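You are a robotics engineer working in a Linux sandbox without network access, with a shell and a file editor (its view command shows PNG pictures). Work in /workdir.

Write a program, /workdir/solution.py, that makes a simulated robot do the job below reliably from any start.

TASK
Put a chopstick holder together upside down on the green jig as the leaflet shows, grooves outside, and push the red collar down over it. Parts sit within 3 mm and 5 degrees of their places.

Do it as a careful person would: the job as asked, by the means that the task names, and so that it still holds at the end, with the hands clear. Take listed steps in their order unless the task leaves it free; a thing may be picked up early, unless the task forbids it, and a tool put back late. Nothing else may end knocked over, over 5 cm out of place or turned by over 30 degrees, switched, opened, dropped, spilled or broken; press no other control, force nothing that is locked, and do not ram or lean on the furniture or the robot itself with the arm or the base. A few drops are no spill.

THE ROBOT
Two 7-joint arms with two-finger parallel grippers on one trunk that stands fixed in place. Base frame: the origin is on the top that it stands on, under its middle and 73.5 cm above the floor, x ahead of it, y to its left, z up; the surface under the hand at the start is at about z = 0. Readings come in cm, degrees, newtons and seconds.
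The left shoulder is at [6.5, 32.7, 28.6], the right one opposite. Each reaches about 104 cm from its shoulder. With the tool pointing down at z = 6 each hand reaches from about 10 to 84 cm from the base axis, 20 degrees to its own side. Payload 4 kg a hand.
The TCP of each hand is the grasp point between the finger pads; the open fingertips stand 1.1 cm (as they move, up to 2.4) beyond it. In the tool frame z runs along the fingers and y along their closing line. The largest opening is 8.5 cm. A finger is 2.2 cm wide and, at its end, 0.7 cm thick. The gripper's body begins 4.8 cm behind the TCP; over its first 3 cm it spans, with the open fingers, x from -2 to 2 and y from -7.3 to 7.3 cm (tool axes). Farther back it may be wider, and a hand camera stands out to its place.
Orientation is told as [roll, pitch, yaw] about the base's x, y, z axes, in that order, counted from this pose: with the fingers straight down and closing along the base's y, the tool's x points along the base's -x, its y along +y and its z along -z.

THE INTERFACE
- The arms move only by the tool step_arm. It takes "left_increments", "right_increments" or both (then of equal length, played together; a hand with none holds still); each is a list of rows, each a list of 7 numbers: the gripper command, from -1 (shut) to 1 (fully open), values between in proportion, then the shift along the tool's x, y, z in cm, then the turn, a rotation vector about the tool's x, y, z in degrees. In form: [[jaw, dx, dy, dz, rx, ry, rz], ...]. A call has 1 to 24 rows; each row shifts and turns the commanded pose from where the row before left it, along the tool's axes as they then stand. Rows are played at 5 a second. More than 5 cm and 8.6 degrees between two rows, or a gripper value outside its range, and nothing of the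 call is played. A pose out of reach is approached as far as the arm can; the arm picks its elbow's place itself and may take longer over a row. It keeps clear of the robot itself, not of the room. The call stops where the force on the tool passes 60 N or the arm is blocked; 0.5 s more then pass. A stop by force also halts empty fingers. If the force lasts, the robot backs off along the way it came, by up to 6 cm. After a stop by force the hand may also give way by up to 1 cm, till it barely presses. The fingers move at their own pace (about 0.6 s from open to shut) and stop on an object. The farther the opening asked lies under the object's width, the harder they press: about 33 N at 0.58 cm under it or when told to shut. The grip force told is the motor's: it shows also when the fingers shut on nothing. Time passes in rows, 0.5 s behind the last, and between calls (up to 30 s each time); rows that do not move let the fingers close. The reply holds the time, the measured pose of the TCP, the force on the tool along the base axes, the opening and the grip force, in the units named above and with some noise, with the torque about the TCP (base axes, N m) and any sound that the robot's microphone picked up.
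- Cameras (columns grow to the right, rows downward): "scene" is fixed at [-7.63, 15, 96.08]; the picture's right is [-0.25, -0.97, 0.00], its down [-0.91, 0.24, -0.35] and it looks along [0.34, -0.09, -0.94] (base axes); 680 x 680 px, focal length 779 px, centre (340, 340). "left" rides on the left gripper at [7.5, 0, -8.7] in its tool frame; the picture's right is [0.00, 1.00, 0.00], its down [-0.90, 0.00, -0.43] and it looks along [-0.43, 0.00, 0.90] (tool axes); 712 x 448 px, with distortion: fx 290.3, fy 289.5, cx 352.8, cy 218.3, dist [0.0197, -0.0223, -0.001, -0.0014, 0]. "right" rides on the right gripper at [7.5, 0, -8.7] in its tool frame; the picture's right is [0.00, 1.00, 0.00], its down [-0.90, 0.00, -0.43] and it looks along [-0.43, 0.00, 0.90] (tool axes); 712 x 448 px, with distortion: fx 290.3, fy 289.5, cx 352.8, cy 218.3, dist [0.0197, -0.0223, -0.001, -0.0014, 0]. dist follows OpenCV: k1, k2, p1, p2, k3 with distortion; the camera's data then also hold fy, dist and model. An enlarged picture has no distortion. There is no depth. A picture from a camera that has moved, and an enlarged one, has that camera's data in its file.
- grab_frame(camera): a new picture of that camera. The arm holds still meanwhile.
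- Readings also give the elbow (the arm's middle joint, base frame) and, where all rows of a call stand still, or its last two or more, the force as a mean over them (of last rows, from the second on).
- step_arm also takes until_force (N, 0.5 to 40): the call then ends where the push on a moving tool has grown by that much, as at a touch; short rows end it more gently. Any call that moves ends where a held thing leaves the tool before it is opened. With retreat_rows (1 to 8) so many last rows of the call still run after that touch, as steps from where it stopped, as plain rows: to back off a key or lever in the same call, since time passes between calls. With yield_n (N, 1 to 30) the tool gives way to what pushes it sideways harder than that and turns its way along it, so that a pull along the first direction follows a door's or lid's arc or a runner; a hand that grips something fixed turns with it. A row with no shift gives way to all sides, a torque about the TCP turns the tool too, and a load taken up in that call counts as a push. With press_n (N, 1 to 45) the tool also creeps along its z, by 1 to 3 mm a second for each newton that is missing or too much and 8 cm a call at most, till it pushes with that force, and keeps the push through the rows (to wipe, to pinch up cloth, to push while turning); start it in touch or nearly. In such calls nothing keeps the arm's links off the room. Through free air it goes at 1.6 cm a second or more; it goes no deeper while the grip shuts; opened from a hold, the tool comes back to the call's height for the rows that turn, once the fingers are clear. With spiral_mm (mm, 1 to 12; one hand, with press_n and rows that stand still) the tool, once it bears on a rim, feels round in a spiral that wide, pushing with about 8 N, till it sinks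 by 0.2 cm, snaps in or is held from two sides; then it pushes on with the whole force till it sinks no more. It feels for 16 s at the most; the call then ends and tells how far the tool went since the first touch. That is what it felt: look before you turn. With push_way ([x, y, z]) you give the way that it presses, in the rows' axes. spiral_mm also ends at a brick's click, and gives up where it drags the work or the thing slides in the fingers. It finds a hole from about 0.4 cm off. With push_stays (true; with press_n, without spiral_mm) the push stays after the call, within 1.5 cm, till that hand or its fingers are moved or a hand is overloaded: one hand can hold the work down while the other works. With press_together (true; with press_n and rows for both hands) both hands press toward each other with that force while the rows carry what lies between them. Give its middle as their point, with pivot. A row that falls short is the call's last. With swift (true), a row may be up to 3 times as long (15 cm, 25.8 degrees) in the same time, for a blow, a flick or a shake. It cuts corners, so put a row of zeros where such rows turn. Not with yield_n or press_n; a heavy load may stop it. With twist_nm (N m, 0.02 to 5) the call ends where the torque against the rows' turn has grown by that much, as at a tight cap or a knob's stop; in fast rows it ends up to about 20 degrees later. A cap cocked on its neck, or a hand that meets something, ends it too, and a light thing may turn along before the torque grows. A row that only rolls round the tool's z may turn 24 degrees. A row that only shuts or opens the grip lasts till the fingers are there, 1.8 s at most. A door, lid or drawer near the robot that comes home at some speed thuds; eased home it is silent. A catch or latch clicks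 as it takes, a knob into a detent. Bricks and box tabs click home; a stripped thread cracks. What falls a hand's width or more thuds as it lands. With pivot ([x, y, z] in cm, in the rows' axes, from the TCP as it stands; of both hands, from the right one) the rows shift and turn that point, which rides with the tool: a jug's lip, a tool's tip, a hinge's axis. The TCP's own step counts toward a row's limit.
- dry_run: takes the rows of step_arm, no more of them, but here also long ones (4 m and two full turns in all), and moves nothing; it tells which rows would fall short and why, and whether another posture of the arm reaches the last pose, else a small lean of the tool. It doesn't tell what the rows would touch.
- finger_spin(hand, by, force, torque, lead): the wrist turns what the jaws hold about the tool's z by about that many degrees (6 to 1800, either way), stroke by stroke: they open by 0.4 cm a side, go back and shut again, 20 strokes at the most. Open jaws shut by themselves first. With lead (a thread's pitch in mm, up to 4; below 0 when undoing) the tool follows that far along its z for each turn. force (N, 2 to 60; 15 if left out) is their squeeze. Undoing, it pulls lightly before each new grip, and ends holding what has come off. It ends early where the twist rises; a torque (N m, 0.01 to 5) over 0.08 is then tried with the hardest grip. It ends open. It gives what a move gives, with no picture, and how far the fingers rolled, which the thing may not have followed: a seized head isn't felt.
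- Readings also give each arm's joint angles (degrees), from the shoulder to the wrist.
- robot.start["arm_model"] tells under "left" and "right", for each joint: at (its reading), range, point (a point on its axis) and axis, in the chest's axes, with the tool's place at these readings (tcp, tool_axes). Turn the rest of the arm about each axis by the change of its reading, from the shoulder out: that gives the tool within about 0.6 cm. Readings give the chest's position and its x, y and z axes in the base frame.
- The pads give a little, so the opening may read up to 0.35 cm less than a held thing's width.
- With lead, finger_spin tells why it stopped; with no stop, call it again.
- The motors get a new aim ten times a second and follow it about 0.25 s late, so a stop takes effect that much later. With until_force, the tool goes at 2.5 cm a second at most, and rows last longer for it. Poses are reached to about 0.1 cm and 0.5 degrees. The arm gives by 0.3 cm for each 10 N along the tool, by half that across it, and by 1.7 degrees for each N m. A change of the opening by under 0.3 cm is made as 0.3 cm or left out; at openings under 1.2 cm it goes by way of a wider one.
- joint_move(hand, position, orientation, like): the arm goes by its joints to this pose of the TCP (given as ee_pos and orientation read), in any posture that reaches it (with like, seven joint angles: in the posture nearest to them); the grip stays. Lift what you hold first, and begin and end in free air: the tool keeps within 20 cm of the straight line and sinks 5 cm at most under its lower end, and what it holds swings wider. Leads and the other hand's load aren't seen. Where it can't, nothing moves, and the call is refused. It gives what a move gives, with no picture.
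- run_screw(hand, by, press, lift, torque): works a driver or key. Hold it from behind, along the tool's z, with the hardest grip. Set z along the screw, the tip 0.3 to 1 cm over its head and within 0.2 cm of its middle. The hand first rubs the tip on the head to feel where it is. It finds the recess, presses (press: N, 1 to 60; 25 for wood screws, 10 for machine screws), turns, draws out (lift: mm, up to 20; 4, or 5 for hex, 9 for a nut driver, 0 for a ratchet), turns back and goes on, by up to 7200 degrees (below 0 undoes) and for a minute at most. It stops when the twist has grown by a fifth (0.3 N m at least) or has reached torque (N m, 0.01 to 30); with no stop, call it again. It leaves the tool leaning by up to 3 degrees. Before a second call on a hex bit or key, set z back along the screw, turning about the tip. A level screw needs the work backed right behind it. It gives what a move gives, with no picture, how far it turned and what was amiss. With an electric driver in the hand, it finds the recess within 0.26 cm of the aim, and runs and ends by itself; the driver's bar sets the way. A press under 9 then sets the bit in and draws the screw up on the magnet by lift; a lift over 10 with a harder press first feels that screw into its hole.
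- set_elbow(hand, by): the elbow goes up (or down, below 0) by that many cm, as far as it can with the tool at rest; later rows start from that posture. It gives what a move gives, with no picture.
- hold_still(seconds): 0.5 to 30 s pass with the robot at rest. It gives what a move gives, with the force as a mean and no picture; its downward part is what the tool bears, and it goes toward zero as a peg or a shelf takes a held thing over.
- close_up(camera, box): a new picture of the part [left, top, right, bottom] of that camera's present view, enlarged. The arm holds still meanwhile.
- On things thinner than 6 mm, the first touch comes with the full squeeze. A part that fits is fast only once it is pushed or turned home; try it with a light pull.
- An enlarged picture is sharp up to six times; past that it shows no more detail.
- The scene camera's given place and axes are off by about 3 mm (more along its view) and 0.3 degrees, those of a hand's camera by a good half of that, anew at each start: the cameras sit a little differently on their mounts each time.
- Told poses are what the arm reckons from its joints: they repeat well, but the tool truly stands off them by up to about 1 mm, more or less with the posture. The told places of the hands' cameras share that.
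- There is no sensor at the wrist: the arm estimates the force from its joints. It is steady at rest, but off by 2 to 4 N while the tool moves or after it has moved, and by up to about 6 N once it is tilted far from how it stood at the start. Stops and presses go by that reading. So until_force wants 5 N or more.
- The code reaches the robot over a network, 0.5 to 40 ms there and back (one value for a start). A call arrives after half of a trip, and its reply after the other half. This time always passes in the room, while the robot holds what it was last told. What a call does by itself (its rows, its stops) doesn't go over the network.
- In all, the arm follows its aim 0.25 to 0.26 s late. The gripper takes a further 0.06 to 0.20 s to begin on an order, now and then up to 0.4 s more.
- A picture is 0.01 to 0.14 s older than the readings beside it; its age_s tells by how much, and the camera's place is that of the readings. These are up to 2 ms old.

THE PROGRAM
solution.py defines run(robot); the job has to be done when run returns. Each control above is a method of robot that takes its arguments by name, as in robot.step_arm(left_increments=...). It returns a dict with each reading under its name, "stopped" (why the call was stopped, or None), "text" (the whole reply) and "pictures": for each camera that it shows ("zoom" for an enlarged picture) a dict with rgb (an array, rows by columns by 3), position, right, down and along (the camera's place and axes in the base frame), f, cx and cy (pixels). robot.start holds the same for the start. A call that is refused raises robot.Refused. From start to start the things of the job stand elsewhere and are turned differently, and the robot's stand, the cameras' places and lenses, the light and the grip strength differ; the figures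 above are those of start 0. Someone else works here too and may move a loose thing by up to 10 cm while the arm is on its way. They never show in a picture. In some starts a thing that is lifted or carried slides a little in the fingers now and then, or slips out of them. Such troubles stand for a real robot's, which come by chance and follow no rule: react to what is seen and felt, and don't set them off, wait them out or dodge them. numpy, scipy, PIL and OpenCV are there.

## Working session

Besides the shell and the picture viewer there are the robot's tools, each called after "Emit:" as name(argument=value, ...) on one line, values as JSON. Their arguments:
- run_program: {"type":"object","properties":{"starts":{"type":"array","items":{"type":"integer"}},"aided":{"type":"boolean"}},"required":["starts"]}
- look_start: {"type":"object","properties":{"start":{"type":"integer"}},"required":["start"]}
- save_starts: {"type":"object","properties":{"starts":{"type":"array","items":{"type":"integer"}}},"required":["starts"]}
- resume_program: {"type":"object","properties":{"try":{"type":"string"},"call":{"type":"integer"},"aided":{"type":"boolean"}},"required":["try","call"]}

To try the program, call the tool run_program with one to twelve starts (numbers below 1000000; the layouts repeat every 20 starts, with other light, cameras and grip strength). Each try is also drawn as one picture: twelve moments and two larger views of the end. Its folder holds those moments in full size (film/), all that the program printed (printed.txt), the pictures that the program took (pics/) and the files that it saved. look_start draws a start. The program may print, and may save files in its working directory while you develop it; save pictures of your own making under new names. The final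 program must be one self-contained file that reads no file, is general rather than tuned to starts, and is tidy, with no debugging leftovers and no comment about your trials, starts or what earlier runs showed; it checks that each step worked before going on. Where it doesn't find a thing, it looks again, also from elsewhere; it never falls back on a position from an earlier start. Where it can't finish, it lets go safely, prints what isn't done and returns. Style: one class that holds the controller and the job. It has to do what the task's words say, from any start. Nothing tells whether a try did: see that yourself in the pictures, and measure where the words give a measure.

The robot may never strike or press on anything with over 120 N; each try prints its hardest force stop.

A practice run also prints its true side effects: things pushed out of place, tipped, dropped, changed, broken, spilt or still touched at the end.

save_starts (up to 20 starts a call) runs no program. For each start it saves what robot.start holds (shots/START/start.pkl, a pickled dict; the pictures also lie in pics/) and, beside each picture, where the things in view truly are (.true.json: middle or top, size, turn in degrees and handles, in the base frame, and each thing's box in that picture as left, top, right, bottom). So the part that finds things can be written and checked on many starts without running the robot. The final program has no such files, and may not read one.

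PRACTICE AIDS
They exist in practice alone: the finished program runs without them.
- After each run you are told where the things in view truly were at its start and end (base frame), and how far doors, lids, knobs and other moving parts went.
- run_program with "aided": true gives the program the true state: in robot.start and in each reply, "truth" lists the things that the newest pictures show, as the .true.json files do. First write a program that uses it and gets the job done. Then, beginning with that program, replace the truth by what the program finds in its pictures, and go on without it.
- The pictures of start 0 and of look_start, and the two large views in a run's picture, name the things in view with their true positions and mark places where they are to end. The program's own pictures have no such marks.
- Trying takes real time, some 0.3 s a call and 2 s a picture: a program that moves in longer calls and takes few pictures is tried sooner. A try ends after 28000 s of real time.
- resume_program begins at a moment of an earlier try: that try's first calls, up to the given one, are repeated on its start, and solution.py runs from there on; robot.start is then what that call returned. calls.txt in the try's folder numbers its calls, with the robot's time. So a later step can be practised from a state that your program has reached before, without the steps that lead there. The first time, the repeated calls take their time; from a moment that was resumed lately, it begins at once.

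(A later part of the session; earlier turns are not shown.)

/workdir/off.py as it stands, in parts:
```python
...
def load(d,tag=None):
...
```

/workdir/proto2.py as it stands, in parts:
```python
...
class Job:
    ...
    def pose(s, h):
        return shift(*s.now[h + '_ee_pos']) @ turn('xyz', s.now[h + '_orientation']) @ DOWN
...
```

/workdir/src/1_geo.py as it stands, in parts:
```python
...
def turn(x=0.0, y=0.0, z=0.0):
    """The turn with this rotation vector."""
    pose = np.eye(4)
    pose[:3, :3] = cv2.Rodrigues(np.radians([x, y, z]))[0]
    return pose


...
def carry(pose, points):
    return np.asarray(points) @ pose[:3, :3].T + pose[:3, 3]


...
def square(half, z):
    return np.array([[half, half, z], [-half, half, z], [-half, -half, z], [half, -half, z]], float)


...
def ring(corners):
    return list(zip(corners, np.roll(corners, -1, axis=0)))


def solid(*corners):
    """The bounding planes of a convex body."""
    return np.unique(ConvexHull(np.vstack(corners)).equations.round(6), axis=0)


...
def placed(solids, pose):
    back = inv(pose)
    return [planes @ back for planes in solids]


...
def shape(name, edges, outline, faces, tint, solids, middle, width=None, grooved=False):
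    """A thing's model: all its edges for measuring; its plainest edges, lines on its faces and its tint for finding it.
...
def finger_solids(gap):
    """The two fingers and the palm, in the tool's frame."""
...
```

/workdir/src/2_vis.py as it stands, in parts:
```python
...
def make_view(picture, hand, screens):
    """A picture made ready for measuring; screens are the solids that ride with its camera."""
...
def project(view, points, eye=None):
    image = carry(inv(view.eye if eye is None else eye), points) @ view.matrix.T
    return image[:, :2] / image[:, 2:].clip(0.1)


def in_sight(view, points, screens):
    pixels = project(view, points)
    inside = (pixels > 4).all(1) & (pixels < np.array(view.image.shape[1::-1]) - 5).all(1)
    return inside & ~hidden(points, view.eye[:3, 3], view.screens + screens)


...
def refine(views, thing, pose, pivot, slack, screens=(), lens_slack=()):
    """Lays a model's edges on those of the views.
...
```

```bash
cd /workdir && cat src/4_job.py
```

```text
    # ------------------------------------------------------------------------ finding things

    def find_jig(self):
        for _ in range(3):
            self.survey()
            fit = search(self.overview, JIG, [turn(z=angle) for angle in range(-40, 50, 10)])[0]
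            if fit.merit > 0.45:
                self.jig = shift(*fit.pose[:2, 3]) @ turn(z=offset(np.eye(4), fit.pose)[5])
                return
        raise RuntimeError('the jig is not to be seen')

    def prepare(self, hand):
        """Makes this hand the working one. The first time, its camera is calibrated on the jig."""
        self.use(hand)
        for start in 0, 30, 60:
            if hand in self.lens:
                break
            poses = [self.jig @ turn(z=start + 90 * k) @ shift(3.5, 0, (21, 27)[k % 2]) @ DOWN for k in range(4)]
            poses = [pose for pose in poses if self.margin(hand, [pose, raised(pose, TRAVEL_HEIGHT)]) > 1]
            views = []
            for pose in sorted(poses, key=lambda pose: self.posture(hand, pose)[0][6]):
                self.travel(pose)
                views.append(self.picture(carry(self.jig, JIG.edges.points)))
            fit = calibrate(views, self.jig, self.screens()) if len(views) > 2 else None
            if fit and fit.share > 0.7:
                self.lens[hand], self.jig_from[hand] = fit.lens, fit.pose
        if hand not in self.lens:
            raise RuntimeError(f'the {hand} camera could not measure the jig')
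        self.jig = self.jig_from[hand]

    def screens(self, jig=False):
        """The solids of the parts on the jig, and on request those of the jig itself."""
        parts = self.mounted + [Record(thing=JIG, rest=np.eye(4))] * jig
        return [planes for part in parts for planes in placed(part.thing.solids, self.jig @ part.rest)]

    @staticmethod
    def attitudes(thing):
        """The ways in which a thing may rest on its stand or on the table."""
        if thing is FLOOR:
            return [shift(z=z) @ turn(z=angle) for z in (0, 1.6) for angle in range(0, 90, 15)]
        if thing is COLLAR:
            return [turn(z=angle) for angle in range(0, 180, 10)]
        return [shift(z=1.2) @ turn(z=angle) for angle in range(0, 180, 15)]

    def take_stock(self, things):
        """Notes where the overview shows these things, away from the jig."""
        self.loose = []
        for thing in things:
            for fit in search(self.overview, thing, self.attitudes(thing), self.screens(jig=True)):
                if fit.merit > 0.33 and norm((inv(self.jig) @ fit.pose @ thing.middle)[:2, 3]) > 4:
                    self.loose.append(Record(thing=thing, pose=fit.pose, merit=fit.merit))

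    def examine(self, thing, pose, grasp):
        """Measures a loose thing from close by; None if it is not there."""
        views, steps = self.look(thing, pose, grasp), np.linspace(-0.6, 0.6, 7)
        fit = match(views, thing, pose, shift(*(pose @ thing.middle)[:3, 3]),
                    (steps, steps, (-0.2, 0, 0.2), [0], [0], (-3, 0, 3)), (1, 1, 0.3, 2, 2, 5), self.screens(jig=True))
        return self.grooves_first(views, thing, fit.pose) if fit.share > 0.55 else None

    @staticmethod
    def grooves_first(views, thing, pose):
        """A side's pose turned so that x points out of the grooved face."""
        if not thing.grooved:
            return pose
        poses = pose, pose @ turn(z=180)
        contrasts = [groove_contrast(views, thing, option) for option in poses]
        return poses[np.argmax([0.05 if contrast is None else contrast for contrast in contrasts])]

    def inspect(self, thing, seat, grasp):
        """Measures a part on the jig; None if it is not there."""
        pose = self.jig @ seat
        views, steps = self.look(thing, pose, pose @ grasp), np.linspace(-0.3, 0.3, 3)
        if thing is FLOOR:
            trials, slack = (steps, steps, (0, 0.5, 1), [0], [0], range(-12, 13, 3)), (1, 1, 1, 3, 3, 5)
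        elif thing is COLLAR:
            trials, slack = ([0], [0], np.arange(-1, 3, 0.2), (-3, 0, 3), (-3, 0, 3), [0]), (0.5, 0.5, 1, 3, 3, 2)
        else:
            trials = ([0], steps, np.arange(0, 1.3, 0.3), np.arange(-6, 7, 1.5), np.arange(0, 3.6, 0.7), [0])
            slack = (0.15, 0.5, 0.5, 3, 3, 2)
        fit = match(views, thing, pose, pose, trials, slack, self.screens(jig=True))
        return self.grooves_first(views, thing, fit.pose) if fit.share > 0.5 else None

    # ------------------------------------------------------------------------ picking up

    def grasps(self, thing, pose):
        """Tool poses in a part's frame with their leans. The fingertips stay above what the part rests on."""
        tip = fingertip(thing.width)
        for lean in 0, -8, 8, -16, 16, -24, 24:
            tool = shift(z=1.1 * np.sin(np.radians(abs(lean)))) @ turn(y=lean) @ shift(z=tip) @ DOWN
            if thing is FLOOR:
                under = np.clip(pose[2, 3] - 0.1, -0.1, 0.7) if pose[2, 3] < CORE_TOP - 1 else -0.08
                options = [turn(z=angle) @ shift(z=-under) for angle in range(0, 360, 90)]
            elif thing is COLLAR:
                options = [turn(z=angle) @ shift(6.4, 0, 0.15) for angle in (0, 180)]
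            else:
                depth = 1.3 if norm((inv(self.jig) @ pose)[:2, 3]) < 5 else 2.1
                options = [turn(z=angle) @ shift(-0.8, 0, SIDE_LENGTH - depth) for angle in (90, -90)]
            for option in options:
                yield option @ tool, abs(lean)

    def obstacles(self, pose):
        """Points on what stands near a part: the jig's tower, the other parts, the mast and the arms' feet."""
        points = [carry(self.jig, box((-3.5, 0, 3.5), (-3.5, 0, 3.5), np.linspace(4, SIDE_TOP, 5))),
                  box((-4, 0, 4, 7.5), (-4, 0, 4), (4, 8, 12))]
        points += [box((1.5, 6, 10.5), np.add(33 * sign, (-4.5, 0, 4.5)), range(4, 33, 4)) for sign in (1, -1)]
        points += [carry(part.pose, part.thing.outline.points) for part in self.loose
                   if norm(part.pose[:3, 3] - pose[:3, 3]) > 3 and part.merit > 0.45]
        return np.vstack(points)

    def plan(self, thing, pose, seat):
        """The hand, grasp and (of equal ones) seat with the most room for the joints and around the hand."""
        turns = {FLOOR.name: (0, 90, 180, 270), COLLAR.name: (0, 180)}.get(thing.name, (0,))
        body = finger_solids(thing.width + 2)[::2] + [CAMERA_BODY]
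        obstacles, best = self.obstacles(pose), None
        for hand, (number, (grasp, lean)) in product(SIDE_OF, enumerate(self.grasps(thing, pose))):
            pick = pose @ grasp
            merit = 2 * min(3, clearance(carry(inv(pick), obstacles), body)) - 0.3 * lean + (hand == self.hand)
            merit -= 0.1 * max(0, norm(pick[:2, 3] - SHOULDER[:2] * (1, SIDE_OF[hand])) - 55)
            merit -= 8 * self.failed_grasps.count((thing.name, hand, number))
            if best and merit + 10 <= best.merit:
                continue
            room = self.margin(hand, [pick, raised(pick, TRAVEL_HEIGHT + 2)] + self.lookouts(thing, pose, pick))
            for angle in turns if room > 1 else ():
                rest = seat @ turn(z=angle)
                put = self.jig @ rest @ grasp
                least = min(room, self.margin(hand, [put, raised(put, TRAVEL_HEIGHT + 2)]
                                              + self.lookouts(thing, self.jig @ rest, put)))
                if least > 1 and (not best or merit + least > best.merit):
                    best = Record(merit=merit + least, hand=hand, grasp=grasp, seat=rest, key=(thing.name, hand, number))
        if not best:
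            raise RuntimeError(f'no hand can reach the {thing.name}')
        return best

    def pick(self, thing, pose, plan):
        grasp = pose @ plan.grasp
        self.failed_grasps.append(plan.key)
        self.travel(raised(shift(z=5) @ grasp, LOOK_HEIGHT))
        self.jaws(thing.width + (2.2 if thing is COLLAR else 1.4))
        self.move(grasp @ shift(z=-3.5))
        if not self.feel(grasp) and norm(offset(grasp, self.measured())[:3]) > 0.25:
            raise RuntimeError(f'the fingers met something on their way to the {thing.name}')
        self.jaws(0)
        if abs(self.gap() - thing.width + 0.05) > 0.25:
            raise RuntimeError(f'the fingers did not close on the {thing.name}')
        self.failed_grasps.pop()
        self.held = Record(thing=thing, grip=inv(plan.grasp), source=pose)
        self.move(shift(z=3) @ grasp, 1)

    # ------------------------------------------------------------------------ carrying

    def holding_at(self, pose):
        """The tool's pose that brings the held part to this one."""
        return pose @ inv(self.held.grip)

    def measure_grip(self):
        """Measures how the part lies between the fingers now, and tells how far it has moved since the last time."""
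        thing, before = self.held.thing, self.held.grip
        view = self.picture(carry(self.measured() @ before, thing.edges.points))
        tool = self.measured()
        pads = tool @ shift(z=fingertip(thing.width) - 0.6)
        across = (-0.2, 0, 0.2) if thing.grooved else np.linspace(-0.6, 0.6, 7)
        for tilts in np.arange(-6, 6.1, 0.75), np.arange(-30, 30.1, 1.5):
            fit = match([view], thing, tool @ before, pads, (across, [0], np.arange(-0.3, 1.3, 0.15), [0], tilts, [0]),
                        (0.2, 0.05, 0.5, 0.3, 3, 0.3), self.screens(jig=True))
            if fit.share > 0.55:
                self.held.grip = inv(tool) @ fit.pose
                return norm(carry(self.held.grip, thing.edges.points) - carry(before, thing.edges.points), axis=1).max()
        raise RuntimeError(f'the {thing.name} is not seen in the hand')

    def hover(self, pose):
        """Holds the part at this pose, going by where it really sits in the hand."""
        for _ in range(3):
            moved = self.measure_grip()
            self.move(self.holding_at(pose), 1)
            if moved < 0.25:
                break

    def bring(self, pose):
        self.travel(self.holding_at(pose), TRAVEL_HEIGHT + 2)
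        self.hover(pose)

    def lowest_fingertip(self, tool):
        width = self.held.thing.width
        return carry(inv(self.jig) @ tool, box((-1.1, 1.1), (-width / 2, width / 2), [fingertip(width)]))[:, 2].min()

    def lower(self, pose, force=7):
        """Lowers the held part to this pose and tells whether it got there."""
        target = self.holding_at(pose)
        return self.feel(target, force, 0.3) or norm(offset(target, self.measured())[:3]) < 0.2

    # ------------------------------------------------------------------------ the steps

    def set_floor(self, seat):
        """Threads the floor on the pin as far as the fingers can go, and lets it slide onto the core."""
        over = seat @ shift(z=3)
        self.bring(over)
        for _ in range(3):
            rest = max(0.03, CORE_TOP + 0.08 - self.lowest_fingertip(self.holding_at(seat)))
            self.move(self.holding_at(seat @ shift(z=1.5)), 0.7)
            if self.lower(seat @ shift(z=rest)):
                self.release(FLOOR.width + 0.8)
                return self.move(shift(z=5) @ self.aim[self.hand], 1.5)
            self.move(self.holding_at(over), 0.7)
            self.hover(over)
        raise RuntimeError('the floor does not go on the pin')

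    def set_side(self, seat):
        """Lowers a side into the jig's trough till the inner finger is just over the floor, and leans it on the core."""
        over, upright = seat @ shift(1.2, 0, 3.8), turn(y=1.5)
        self.bring(over)
        for _ in range(3):
            rest = max(0.0, CORE_TOP + FLOOR_THICKNESS + 0.1 - self.lowest_fingertip(self.holding_at(seat)))
            self.move(self.holding_at(seat @ shift(z=2.8) @ upright), 0.7)
            if self.lower(seat @ shift(z=rest + 0.3) @ upright, 9) and self.lower(seat @ shift(z=rest), 9):
                tool = self.holding_at(seat @ shift(z=rest))
                self.release(1.3)
                for inwards in 0.45, 0.1:
                    self.move(seat @ shift(-inwards) @ inv(seat) @ tool, 0.15)
                return self.move(shift(z=5) @ self.aim[self.hand], 1.5)
            self.move(self.holding_at(seat @ shift(z=2.8) @ upright), 0.7)
            self.move(self.holding_at(over), 0.7)
            self.hover(over)
        raise RuntimeError('the side does not go into the trough')

    def scoop(self, seat, corner):
        """The collar's poses that gather the sides' tops: one corner dips round two sides and draws them in,
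        till the opposite corner comes down outside the other two."""
        x, y = corner
        angle = offset(self.jig, seat)[5]
        return [self.jig @ shift(x * out, y * out, SIDE_TOP + height) @ turn(-y * tilt, x * tilt) @ turn(z=angle)
                for out, height, tilt in SCOOP]

    def set_collar(self, seat):
        over = shift(z=SIDE_TOP + 2.5 - COLLAR_SEAT) @ seat
        self.bring(over)
        corners = [corner for corner in ((1, 1), (-1, -1), (1, -1), (-1, 1))
                   if self.margin(self.hand, [self.holding_at(self.scoop(seat, corner)[1])]) > 1]
        for corner in corners + corners[:1]:
            path = self.scoop(seat, corner)
            self.move(self.holding_at(path[0]), 1)
            if all(self.lower(pose, 15) for pose in path[1:]):
                self.measure_grip()
                miss = offset(path[-1], self.measured() @ self.held.grip)
                if miss[2] < 0.25 and norm(miss[3:5]) < 3:
                    self.lower(shift(z=0.3) @ seat, 8)
                    self.release(COLLAR.width + 1.8)
                    return self.move(shift(z=8) @ self.aim[self.hand], 1.5)
            self.move(shift(z=3) @ self.aim[self.hand], 0.5)
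            self.hover(over)
        raise RuntimeError('the collar does not go over the sides')

    def push_collar(self, seat, height):
        """Pushes on the collar's frame with one fingertip on either side of the holder."""
        opening = 7.0
        tools = [seat @ shift(z=COLLAR_THICKNESS + fingertip(opening)) @ turn(z=angle) @ DOWN for angle in range(0, 360, 90)]
        tool = max(tools, key=lambda pose: self.margin(self.hand, [pose, raised(pose, TRAVEL_HEIGHT)])
                   - 0.01 * abs(offset(self.aim[self.hand], pose)[5]))
        self.travel(raised(tool, LOOK_HEIGHT))
        self.jaws(opening)
        self.feel(shift(z=height + 0.4) @ tool, 10, 0.6)
        self.feel(tool, 15, 0.1)
        self.move(raised(self.aim[self.hand], LOOK_HEIGHT), 1.5)

    def is_seated(self, thing, seat, pose):
        if pose is None:
            return False
        miss = offset(self.jig @ seat, pose)
        if thing is FLOOR:
            return norm(miss[:2]) < 0.2 and abs(miss[2]) < 0.2 and norm(miss[3:]) < 3
        if thing is COLLAR:
            return norm(miss[:2]) < 0.25 and -0.3 < miss[2] < 0.12 and norm(miss[3:]) < 3
        across = offset(self.jig @ seat @ thing.middle, pose @ thing.middle)[1]
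        return abs(miss[0]) < 0.2 and abs(across) < 0.2 and miss[2] < 0.2 and abs(miss[3]) < 1.5 and abs(miss[5]) < 3

    def choose_part(self, thing, seat):
        """Of the loose parts of this kind, the clearest one on the seat's side of the jig."""
        parts = [part for part in self.loose if part.thing is thing]
        if not parts:
            raise RuntimeError(f'no {thing.name} is to be seen')
        wanted = np.sign(seat[0, 3] + seat[1, 3])
        part = max(parts, key=lambda part: part.merit + 0.2 * wanted * np.sign((inv(self.jig) @ part.pose)[1, 3]))
        self.loose = [other for other in self.loose if other is not part]
        return part.pose

    def fetch(self, thing, seat):
        """Goes to a loose part and measures it; returns its pose and the plan for it."""
        while True:
            pose = self.choose_part(thing, seat)
            plan = self.plan(thing, pose, seat)
            self.prepare(plan.hand)
            seen = self.examine(thing, pose, pose @ plan.grasp)
            if seen is not None:
                return seen

    def mount(self, thing, seat, still_loose):
        """Brings one part to its seat and sees that it sits there. After a mishap it is looked for anew."""
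        put = {FLOOR.name: self.set_floor, COLLAR.name: self.set_collar}.get(thing.name, self.set_side)
        pose, mishap = None, None
        for _ in range(ATTEMPTS):
            try:
                if pose is None:
                    pose = self.fetch(thing, seat)
                plan = self.plan(thing, pose, seat)
                self.prepare(plan.hand)
                self.pick(thing, pose, plan)
                put(self.jig @ plan.seat)
                pose = self.inspect(thing, plan.seat, plan.grasp)
                for _ in range(3 if thing is COLLAR else 0):
                    if pose is not None and not self.is_seated(thing, plan.seat, pose):
                        self.push_collar(self.jig @ plan.seat, offset(self.jig @ plan.seat, pose)[2])
                        pose = self.inspect(thing, plan.seat, plan.grasp)
                if self.is_seated(thing, plan.seat, pose):
                    self.mounted.append(Record(thing=thing, rest=inv(self.jig) @ pose))
                    return
                mishap = f'the {thing.name} does not sit in its place'
                if pose is None:
                    raise RuntimeError(mishap)
            except (RuntimeError, self.robot.Refused) as error:
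                mishap, pose = error, None
                self.let_go()
                self.survey()
                self.take_stock(still_loose)
        raise RuntimeError(mishap)

    def let_go(self):
        """Sets down what the hand holds where it came from, and takes the hand up and away."""
        try:
            if self.held:
                source, width = self.held.source, self.held.thing.width
                self.travel(self.holding_at(shift(z=3) @ source), TRAVEL_HEIGHT + 2)
                self.lower(source)
                self.release(width + 1.2)
        except (RuntimeError, self.robot.Refused):
            self.held = None
        self.jaws(max(self.opening[self.hand], min(FULL_GAP, self.gap() + 1.2)))
        self.play(self.line(raised(self.aim[self.hand], TRAVEL_HEIGHT), 1.5))

    def work(self):
        side_seat = shift(SEAT_RADIUS, 0, BOARD_TOP) @ turn(y=-SIDE_LEAN)
        steps = [('the floor', FLOOR, shift(z=CORE_TOP)),
                 ('the left narrow side', NARROW, turn(z=90) @ side_seat),
                 ('the right narrow side', NARROW, turn(z=-90) @ side_seat),
                 ('the near wide side', WIDE, turn(z=180) @ side_seat),
                 ('the far wide side', WIDE, side_seat),
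                 ('the collar', COLLAR, shift(z=COLLAR_SEAT) @ turn(z=90))]
        try:
            self.use('right')
            self.find_jig()
            self.take_stock([FLOOR, NARROW, WIDE, COLLAR])
            while steps:
                kinds = {thing.name: thing for _, thing, _ in steps}
                self.mount(*steps[0][1:], kinds.values())
                steps.pop(0)
            print('The holder is put together and the collar is pushed down.')
        except (RuntimeError, self.robot.Refused) as error:
            print(f"Not done: {', '.join(step[0] for step in steps)} ({error}).")
            self.let_go()
        try:
            self.park()
        except (RuntimeError, self.robot.Refused) as error:
            print(f'The hand could not be parked ({error}).')


def run(robot):
    Assembler(robot).work()
```

```bash
cd /workdir && cat src/dev.py off.py show.py build.sh; ls runs
```

```text
import pickle, traceback, time, functools
np.set_printoptions(precision=2, suppress=True, linewidth=200)
LOG = open('log.txt', 'w')
def log(*a): print(*a, file=LOG, flush=True)
SAVED, CUR, NOTES = [], {}, []
def _truth(j, thing, pose):
    T = [t for t in (CUR.get('truth') or []) if thing.name in t['name']]
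    if not T or pose is None: return ''
    c = (pose @ thing.middle)[:3, 3]; t = min(T, key=lambda t: norm(c - t['centre']))
    return f"TRUE {np.array(t['centre']) - j.jig[:3, 3]} y{t['yaw']} t{t['tilt']} err {c - t['centre']}"
def _wrap(name, after=None):
    f = getattr(Assembler, name)
    @functools.wraps(f)
    def g(self, *a, **k):
        CUR.setdefault('stack', []).append(name); n = len(SAVED)
        try: r = f(self, *a, **k)
        except Exception as e:
            if not getattr(e, 'seen', 0):
                e.seen = 1; log('  !!', CUR['calls'], self.reading['time'], '/'.join(CUR['stack']), repr(e)[:200]); NOTES.append(str(e)[:60])
                if not isinstance(e, (RuntimeError, self.robot.Refused)): log(traceback.format_exc())
            raise
        finally: CUR['stack'].pop()
        if after: log(f"{CUR['calls']} {self.reading['time']:.0f}s v{n}-{len(SAVED)} {self.hand[0]} {name}", after(self, r, *a, **k))
        return r
    setattr(Assembler, name, g)
_match = match
def match(views, thing, pose, pivot, trials, slack, screens=()):
    r = _match(views, thing, pose, pivot, trials, slack, screens); CUR['share'] = round(r.share, 2)
    if len(views) < 3: SAVED[-1].setdefault('fits', []).append((thing.name, pose, pivot, r.pose, r.share, list(screens)))
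    return r
_gc = groove_contrast
def groove_contrast(*a):
    r = _gc(*a); CUR['g'] = (CUR.get('g', ()) + (r if r is None else round(float(r), 2),))[-2:]; return r
_wrap('examine', lambda j, r, th, p, g: f"{th.name} {CUR['share']} {None if r is None else offset(p, r)} {CUR.get('g')} {_truth(j, th, r)}")
_wrap('inspect', lambda j, r, th, s, g: f"{th.name} {CUR['share']} {None if r is None else offset(j.jig @ s, r)} {CUR.get('g')} ok={j.is_seated(th, s, r)} {_truth(j, th, r)}")
_wrap('measure_grip', lambda j, r: f"{CUR['share']} moved {r:.2f} total {offset(np.eye(4), inv(shift(z=1.7)) @ j.held.grip @ CUR['grasp'] @ shift(z=1.7))} {_truth(j, j.held.thing, j.measured() @ j.held.grip)}")
_wrap('plan', lambda j, r, *a: (CUR.update(grasp=r.grasp), f"{r.key} {r.merit:.1f}")[1])
_wrap('take_stock', lambda j, r, *a: ' '.join(f"{p.thing.name[:4]}{(p.pose @ p.thing.middle)[:3, 3].round(0)}{p.merit:.2f}" for p in j.loose))
_wrap('pick', lambda j, r, *a: f"gap {j.gap()}")
_wrap('push_collar', lambda j, r, *a: '')
for _n in ('mount', 'fetch', 'prepare', 'survey', 'travel', 'set_floor', 'set_side', 'set_collar', 'bring', 'hover', 'let_go', 'park', 'lower'): _wrap(_n)
def run(robot):
    j = Assembler(robot); CUR['calls'] = 0
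    class R:
        def __getattr__(s, n):
            f = getattr(robot, n)
            if n in ('Refused', 'start'): return f
            def g(**k):
                CUR['calls'] += 1; r = f(**k); CUR['truth'] = r.get('truth')
                if r.get('stopped'): log('   stop', CUR['calls'], '/'.join(CUR.get('stack', [])[1:]), r[j.hand + '_ee_pos'], r[j.hand + '_force'], r['stopped'][:70])
                for l in r['text'].split('\n'):
                    if 'sound' in l or 'heard' in l: log('   snd', CUR['calls'], l[:100])
                if n in ('grab_frame', 'close_up'):
                    p = dict(r['pictures']['zoom' if n == 'close_up' else k['camera']]); p['rgb'] = cv2.imencode('.png', p['rgb'])[1]
                    SAVED.append(dict(p=p, hand=j.hand, tool=j.measured(), gap=j.gap(), truth=r.get('truth'), lens=j.lens.get(j.hand), jig=j.jig, tag=CUR['stack'][-1]))
                return r
            return g
    j.robot = R(); t0 = time.process_time()
    try: j.work()
    except Exception: log(traceback.format_exc()); print('EXC')
    log('cpu', round(time.process_time() - t0), 'pics', len(SAVED)); print(NOTES)
    pickle.dump(SAVED, open('views.pkl', 'wb'))
import pickle,sys,time,glob,os
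src=''.join(open(f'/workdir/src/{n}.py').read() for n in ('1_geo','2_vis','3_ctl'))
if os.path.exists('/workdir/src/4_job.py'): src+=open('/workdir/src/4_job.py').read()
exec(compile(src,'main','exec'))
np.set_printoptions(precision=2,suppress=True,linewidth=200)
def load(d,tag=None):
    out=[]
    for s in pickle.load(open(f'/workdir/runs/{d}/views.pkl','rb')):
        if tag and not s['tag'].startswith(tag): continue
        p=dict(s['p']); p['rgb']=cv2.imdecode(p['rgb'],1)
        v=make_view(p,s['hand'],placed(finger_solids(s['gap']),s['tool'])); v.rgb=p['rgb']; v.s=s
        if s.get('lens') is not None: v.eye=v.told@s['lens']
        out.append(v)
    return out
def draw(v,items,screens=()):
    im=np.ascontiguousarray(v.rgb[...,::-1])
    for thing,pose in items:
        P=carry(pose,thing.edges.points); ok=in_sight(v,P,list(screens)+placed(thing.solids,pose))
        for a in project(v,P[ok]): cv2.circle(im,tuple(np.round(a*16).astype(int).tolist()),14,(255,255,0),-1,cv2.LINE_AA,4)
    return im
def mont(ims,name,cols=2):
    ims=[cv2.resize(i,(712,448)) if i.shape[:2]!=(448,712) else i for i in ims]
    while len(ims)%cols: ims.append(ims[0]*0)
    cv2.imwrite(name,np.vstack([np.hstack(ims[i:i+cols]) for i in range(0,len(ims),cols)]))
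def truths(vs):
    T={}
    for v in vs:
        for t in v.s['truth']: T[t['name'],tuple(t['centre'])]=t
    return list(T.values())
from off import *
TH={t.name:t for t in (JIG,FLOOR,COLLAR,NARROW,WIDE)}
d=sys.argv[1]; S=pickle.load(open(f'/workdir/runs/{d}/views.pkl','rb')); ims=[]
for a in sys.argv[2:]:
    i=int(a); s=S[i]; p=dict(s['p']); p['rgb']=cv2.imdecode(p['rgb'],1)
    v=make_view(p,s['hand'],placed(finger_solids(s['gap']),s['tool'])); v.rgb=p['rgb']
    if s.get('lens') is not None: v.eye=v.told@s['lens']
    F=s.get('fits') or (S[i+1].get('fits') if i+1<len(S) and S[i+1]['tag']==s['tag'] else None)
    im=draw(v,[(TH[F[-1][0]],F[-1][3])],F[-1][5]) if F else draw(v,[])
    cv2.putText(im,f"{i} {s['tag']} {F[-1][4] if F else 0:.2f}",(5,20),0,.6,(255,255,255),2); ims.append(im)
mont(ims,'/workdir/v/a.png')
#!/bin/bash
cd /workdir; cat src/1_geo.py src/2_vis.py src/3_ctl.py src/4_job.py ${@} > solution.py; python3 -m py_compile solution.py && wc -l solution.py
002_start10
003_start10
004_start10
005_start10
006_start7
007_start7
008_start0
008_start1
008_start12
008_start2
008_start3
008_start4
008_start5
008_start7
009_start20
009_start21
009_start22
009_start23
009_start24
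009_start25
009_start26
009_start27
009_start28
009_start29
010_start31
010_start32
011_start31
011_start32
```

```bash
cd /workdir && cat runs/011_start31/log.txt | cut -c1-260 | head -60; python3 show.py 011_start31 12 13 24 25 26 45
```

```text
28 58s v8-8 l take_stock floo[27. 15.  2.]0.65 floo[27. 15.  1.]0.35 narr[39. 23.  7.]0.54 wide[39. 13.  7.]0.72 wide[ 39. -21.   7.]0.51 wide[ 39. -32.   7.]0.34 coll[ 12. -18.   1.]0.76
28 58s v8-8 l plan ('floor', 'right', 0) 16.0
50 123s v12-14 r examine floor 0.5 None None 
50 123s v14-14 r plan ('floor', 'right', 0) 17.0
56 129s v14-16 r examine floor 0.55 None None 
  !! 56 129.1 mount/fetch RuntimeError('no floor is to be seen')
85 189s v24-24 l take_stock floo[27. 15.  2.]0.65 narr[39. 23.  7.]0.63 wide[39. 13.  7.]0.73 wide[ 39. -21.   7.]0.59 wide[ 39. -32.   7.]0.42 coll[ 12. -18.   1.]0.90
85 189s v24-24 l plan ('floor', 'right', 0) 16.0
93 212s v24-26 r examine floor 0.62 [ 0.12 -0.02 -0.18  1.39  1.48  0.19] None TRUE [-8.03 19.06  1.9 ] y-70.0 t0 err [ 0.1  -0.05 -0.3 ]
93 212s v26-26 r plan ('floor', 'right', 0) 17.0
99 222s v26-26 r pick gap 4.72
  !! 104 229.3 mount/set_floor/bring/hover/measure_grip RuntimeError('the floor is not seen in the hand')
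129 269s v32-32 l take_stock floo[27. 15.  2.]0.69 floo[27. 15.  1.]0.45 narr[39. 23.  7.]0.60 narr[ 9. 36.  7.]0.34 wide[39. 13.  7.]0.70 wide[ 39. -21.   7.]0.58 wide[ 39. -32.   7.]0.39 coll[ 12. -18.   1.]0.93 coll[ 13. -17.   1.]0.49
129 269s v32-32 l plan ('floor', 'right', 0) 16.0
137 290s v32-34 r examine floor 0.61 [ 0.06 -0.07 -0.05 -0.98  1.02 -0.05] None TRUE [-8.03 18.96  1.9 ] y-70.0 t0 err [ 0.1   0.04 -0.3 ]
137 290s v34-34 r plan ('floor', 'right', 0) 17.0
143 301s v34-34 r pick gap 4.75
  !! 148 307.6 mount/set_floor/bring/hover/measure_grip RuntimeError('the floor is not seen in the hand')
182 379s v43-43 l take_stock floo[27. 15.  2.]0.70 floo[27. 15.  1.]0.45 narr[39. 23.  7.]0.54 wide[39. 13.  7.]0.71 wide[ 39. -21.   7.]0.61 wide[ 39. -32.   7.]0.37 coll[ 12. -18.   1.]0.89
182 379s v43-43 l plan ('floor', 'right', 0) 16.0
190 403s v43-45 r examine floor 0.61 [ 0.09 -0.01 -0.14 -0.01  1.48 -0.03] None TRUE [-8.03 18.86  1.9 ] y-70.0 t0 err [ 0.08  0.04 -0.29]
190 403s v45-45 r plan ('floor', 'right', 0) 17.0
196 413s v45-45 r pick gap 4.72
201 420s v45-46 r measure_grip 0.57 moved 0.12 total [-0.1  -0.01 -0.02  0.09 -1.04 -0.1 ] TRUE [-0.03  0.16 15.1 ] y-90.0 t2 err [ 0.16 -0.06 -0.17]
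212 431s v46-48 r inspect floor 0.7 [ 0.03 -0.01 -0.09  1.01 -2.57 -0.13] None ok=True TRUE [-0.03  0.06 12.  ] y-90.0 t0 err [ 0.06 -0.05 -0.14]
212 431s v48-48 r plan ('narrow side', 'left', 0) 16.0
237 485s v52-54 l examine narrow side 0.64 [   0.1    -0.13   -0.02    0.99   -0.39 -179.77] (-0.0, 0.04) TRUE [ 4.   27.61  7.1 ] y-90.0 t0 err [ 0.03 -0.1  -0.02]
237 485s v54-54 l plan ('narrow side', 'left', 0) 17.0
245 504s v54-54 l pick gap 0.58
250 511s v54-55 l measure_grip 0.88 moved 0.12 total [ 0.07  0.07  0.02 -0.04  0.11  0.01] TRUE [ 0.1   4.01 11.6 ] y-180.0 t3 err [-0.1  -0.06 -0.09]
264 525s v55-57 l inspect narrow side 0.81 [-0.01 -0.03 -0.09 -0.11 -0.01  0.01] (0.03, -0.0) ok=True TRUE [-0.    3.01  7.7 ] y180.0 t3 err [ 0.03 -0.09 -0.1 ]
  !! 264 525.4 mount/fetch RuntimeError('no narrow side is to be seen')
293 578s v65-65 r take_stock wide[39. 13.  7.]0.72 wide[ 39. -21.   7.]0.60 wide[ 39. -32.   7.]0.41 coll[ 12. -18.   1.]0.90
  !! 293 578.4 mount/fetch RuntimeError('no narrow side is to be seen')
313 615s v70-70 l take_stock wide[39. 13.  7.]0.72 wide[ 39. -21.   7.]0.56 wide[38. 11.  7.]0.38 wide[ 39. -32.   7.]0.38 coll[ 12. -18.   1.]0.93 coll[ 13. -17.   1.]0.48
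  !! 313 615.1 mount/fetch RuntimeError('no narrow side is to be seen')
342 682s v78-78 r take_stock wide[39. 13.  7.]0.72 wide[ 39. -21.   7.]0.61 wide[ 39. -32.   7.]0.39 coll[ 12. -18.   1.]0.90
  !! 342 682.4 mount/fetch RuntimeError('no narrow side is to be seen')
371 752s v86-86 l take_stock wide[39. 13.  7.]0.73 wide[ 39. -21.   7.]0.60 wide[ 39. -32.   7.]0.46 coll[ 12. -18.   1.]0.90
  !! 371 752.0 mount/fetch RuntimeError('no narrow side is to be seen')
391 790s v91-91 r take_stock wide[39. 13.  7.]0.72 wide[ 39. -21.   7.]0.59 wide[ 38. -21.   7.]0.44 wide[ 39. -32.   7.]0.37 coll[ 12. -18.   1.]0.93 coll[ 13. -17.   1.]0.48
  !! 391 790.0 mount/fetch RuntimeError('no narrow side is to be seen')
420 854s v99-99 l take_stock wide[39. 13.  7.]0.72 wide[ 39. -21.   7.]0.61 wide[ 39. -32.   7.]0.38 coll[ 12. -18.   1.]0.89 coll[ 13. -17.   1.]0.45
  !! 420 853.8 mount RuntimeError(RuntimeError('no narrow side is to be seen'))
cpu 133 pics 99
```

View /workdir/v/a.png

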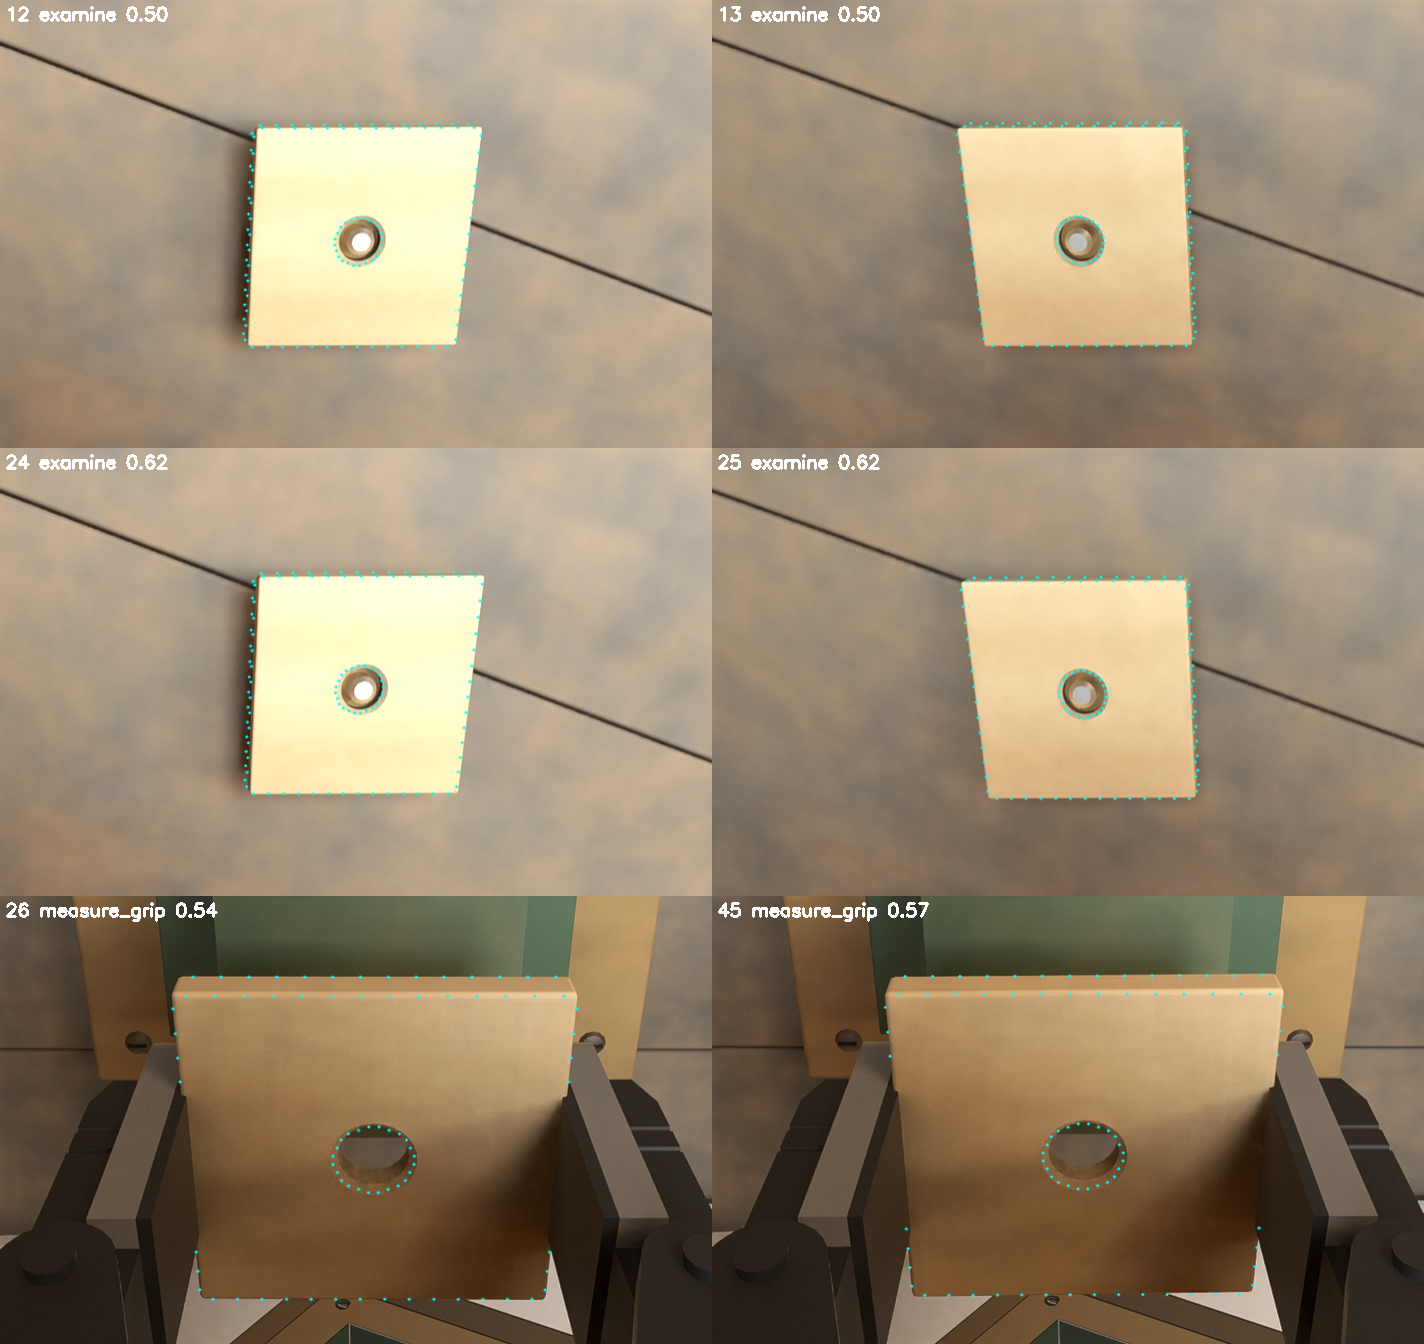

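```bash
cd /workdir && cat > t5.py <<'E'
from off import *
d='011_start31'
S=pickle.load(open(f'/workdir/runs/{d}/views.pkl','rb'))
def V(i):
    s=S[i]; p=dict(s['p']); p['rgb']=cv2.imdecode(p['rgb'],1)
    v=make_view(p,s['hand'],placed(finger_solids(s['gap']),s['tool'])); v.rgb=p['rgb']; v.eye=v.told@s['lens']; return v
sets=[((12,13),),((14,15),),((24,25),),((32,33),),((43,44),),((46,47),),((26,),),((34,),),((45,),)]
data=[]
for (ix,) in sets:
    vs=[V(i) for i in ix]; F=S[ix[-1]]['fits'][-1]; T=[t for t in S[ix[-1]]['truth'] if 'floor' in t['name']][0]
    data.append((vs,F,T))
print(data[0][2])
def mk(t,b,r,bottom=True):
    top, bot = square(t, .5), square(b, 0)
    hole = np.array([carry(turn(z=a), [r, 0, .5]) for a in range(0, 360, 30)])
    return shape('floor', ring(top) + (ring(bot) if bottom else []) + ring(hole), ring(top) + ring(hole[::2]), ring(square(1.4, 0.5)),(0.03, 0.13), [solid(top, bot)], .25, width=4.8)
for t,b in (2.4,2.4),(2.375,2.4),(2.36,2.385),(2.35,2.375),(2.35,2.35),(2.33,2.355):
  for r in .47,.51:
   for bottom in True,False:
    th=mk(t,b,r,bottom); out=[]
    for vs,F,T in data:
        f=refine(vs,th,F[3],F[2],(1,1,.5,2,2,5) if len(vs)>1 else (0.2, 0.05, 0.5, 0.3, 3, 0.3),F[5])
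        out.append((f.share,(f.pose@th.middle)[2,3]-T['centre'][2],np.degrees(np.arccos(f.pose[2,2]))))
    out=np.array(out); print(t,b,r,int(bottom),'sh',out[:,0].mean().round(2),out[:,0].min().round(2),'dz',out[:,1],'tilt',out[:6,2].mean().round(1))
E
python3 t5.py
```

```text
{'name': 'square floor', 'centre': [27.0, 15.0, 1.9], 'size': [4.8, 4.8, 0.5], 'yaw': -70.0, 'tilt': 0, 'foot_top_z': [1.6, 2.1]}
2.4 2.4 0.47 1 sh 0.63 0.41 dz [-0.22 -0.76 -0.25 -0.3  -0.28 -0.15 -0.22 -0.25 -0.2 ] tilt 2.4
2.4 2.4 0.47 0 sh 0.71 0.46 dz [-0.2  -0.64 -0.23 -0.29 -0.26 -0.15 -0.22 -0.24 -0.18] tilt 2.0
2.4 2.4 0.51 1 sh 0.55 0.39 dz [-0.23 -0.8  -0.26 -0.31 -0.3  -0.16 -0.22 -0.24 -0.19] tilt 2.5
2.4 2.4 0.51 0 sh 0.6 0.42 dz [-0.22 -0.68 -0.26 -0.3  -0.28 -0.17 -0.22 -0.24 -0.17] tilt 2.3
2.375 2.4 0.47 1 sh 0.66 0.33 dz [-0.13 -0.73 -0.16 -0.22 -0.19 -0.15 -0.14 -0.18 -0.12] tilt 1.2
2.375 2.4 0.47 0 sh 0.74 0.4 dz [-0.12 -0.56 -0.15 -0.22 -0.19 -0.15 -0.14 -0.15 -0.12] tilt 1.0
2.375 2.4 0.51 1 sh 0.57 0.43 dz [-0.13 -0.74 -0.16 -0.22 -0.19 -0.14 -0.13 -0.26 -0.12] tilt 1.6
2.375 2.4 0.51 0 sh 0.57 0.32 dz [-0.13 -0.62 -0.15 -0.21 -0.19 -0.15 -0.13 -0.19 -0.12] tilt 1.3
2.36 2.385 0.47 1 sh 0.68 0.44 dz [-0.09 -0.58 -0.11 -0.17 -0.15 -0.11 -0.16 -0.21 -0.11] tilt 1.0
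2.36 2.385 0.47 0 sh 0.71 0.37 dz [-0.09 -0.52 -0.11 -0.18 -0.14 -0.11 -0.18 -0.2  -0.18] tilt 0.9
2.36 2.385 0.51 1 sh 0.54 0.46 dz [-0.09 -0.61 -0.11 -0.16 -0.13 -0.11 -0.17 -0.21 -0.07] tilt 1.1
2.36 2.385 0.51 0 sh 0.55 0.46 dz [-0.08 -0.45 -0.1  -0.16 -0.13 -0.11 -0.18 -0.2  -0.16] tilt 0.9
2.35 2.375 0.47 1 sh 0.63 0.41 dz [-0.06 -0.5  -0.08 -0.14 -0.11 -0.08 -0.14 -0.2  -0.09] tilt 1.4
2.35 2.375 0.47 0 sh 0.66 0.4 dz [-0.06 -0.33 -0.08 -0.14 -0.11 -0.08 -0.19 -0.25 -0.14] tilt 1.1
2.35 2.375 0.51 1 sh 0.55 0.46 dz [-0.04 -0.51 -0.06 -0.11 -0.08 -0.08 -0.13 -0.17 -0.08] tilt 1.7
2.35 2.375 0.51 0 sh 0.57 0.48 dz [-0.05 -0.34 -0.06 -0.11 -0.09 -0.07 -0.16 -0.16 -0.11] tilt 1.5
2.35 2.35 0.47 1 sh 0.63 0.37 dz [-0.05 -0.5  -0.07 -0.13 -0.1  -0.09 -0.04 -0.25 -0.01] tilt 1.4
2.35 2.35 0.47 0 sh 0.66 0.4 dz [-0.06 -0.33 -0.08 -0.14 -0.11 -0.08 -0.19 -0.25 -0.14] tilt 1.1
2.35 2.35 0.51 1 sh 0.54 0.43 dz [-0.04 -0.43 -0.05 -0.11 -0.08 -0.08 -0.09 -0.17 -0.01] tilt 1.6
2.35 2.35 0.51 0 sh 0.57 0.48 dz [-0.05 -0.34 -0.06 -0.11 -0.09 -0.07 -0.16 -0.16 -0.11] tilt 1.5
2.33 2.355 0.47 1 sh 0.57 0.39 dz [ 0.02 -0.37  0.01 -0.04 -0.04 -0.03 -0.09 -0.13 -0.03] tilt 2.4
2.33 2.355 0.47 0 sh 0.57 0.34 dz [ 0.02 -0.26  0.01 -0.06 -0.03 -0.02 -0.16 -0.16 -0.09] tilt 2.1
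2.33 2.355 0.51 1 sh 0.59 0.47 dz [ 0.05 -0.31  0.04 -0.04 -0.   -0.02 -0.06 -0.1  -0.01] tilt 2.5
2.33 2.355 0.51 0 sh 0.57 0.44 dz [ 0.04 -0.25  0.04 -0.04 -0.01 -0.02 -0.1  -0.09 -0.05] tilt 2.5
```

```bash
cd /workdir && cat > t6.py <<'E'
exec(open('t5.py').read().split('for t,b in')[0])
th=mk(2.375,2.4,.47); ims=[]
for k in (0,1,5,6):
    vs,F,T=data[k]
    f=refine(vs,th,F[3],F[2],(1,1,.5,2,2,5) if len(vs)>1 else (0.2, 0.05, 0.5, 0.3, 3, 0.3),F[5])
    v=vs[0]; P=carry(f.pose,th.edges.points); ok=in_sight(v,P,list(F[5])+placed(th.solids,f.pose)); px=project(v,P[ok])
    lo=np.maximum(px.min(0).astype(int)-15,0); hi=px.max(0).astype(int)+15
    im=v.rgb[lo[1]:hi[1],lo[0]:hi[0],::-1]; s=700/max(im.shape[:2]); im=cv2.resize(im,None,fx=s,fy=s,interpolation=cv2.INTER_CUBIC)
    for a in (px-lo+.5)*s-.5: cv2.circle(im,tuple(np.round(a).astype(int).tolist()),2,(255,0,0),-1)
    o=np.zeros((700,700,3),np.uint8); o[:im.shape[0],:im.shape[1]]=im[:700,:700]; ims.append(o); print(v.grain,v.matrix[0,0],f.share)
cv2.imwrite('v/a.png',np.vstack([np.hstack(ims[:2]),np.hstack(ims[2:])]))
E
python3 t6.py
```

```text
{'name': 'square floor', 'centre': [27.0, 15.0, 1.9], 'size': [4.8, 4.8, 0.5], 'yaw': -70.0, 'tilt': 0, 'foot_top_z': [1.6, 2.1]}
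0.3 1163.1 0.6833333333333333
0.3 1163.1 0.5291666666666667
0.3262906 1163.9 0.7282608695652174
0.43095616 925.2 0.6391752577319587
```

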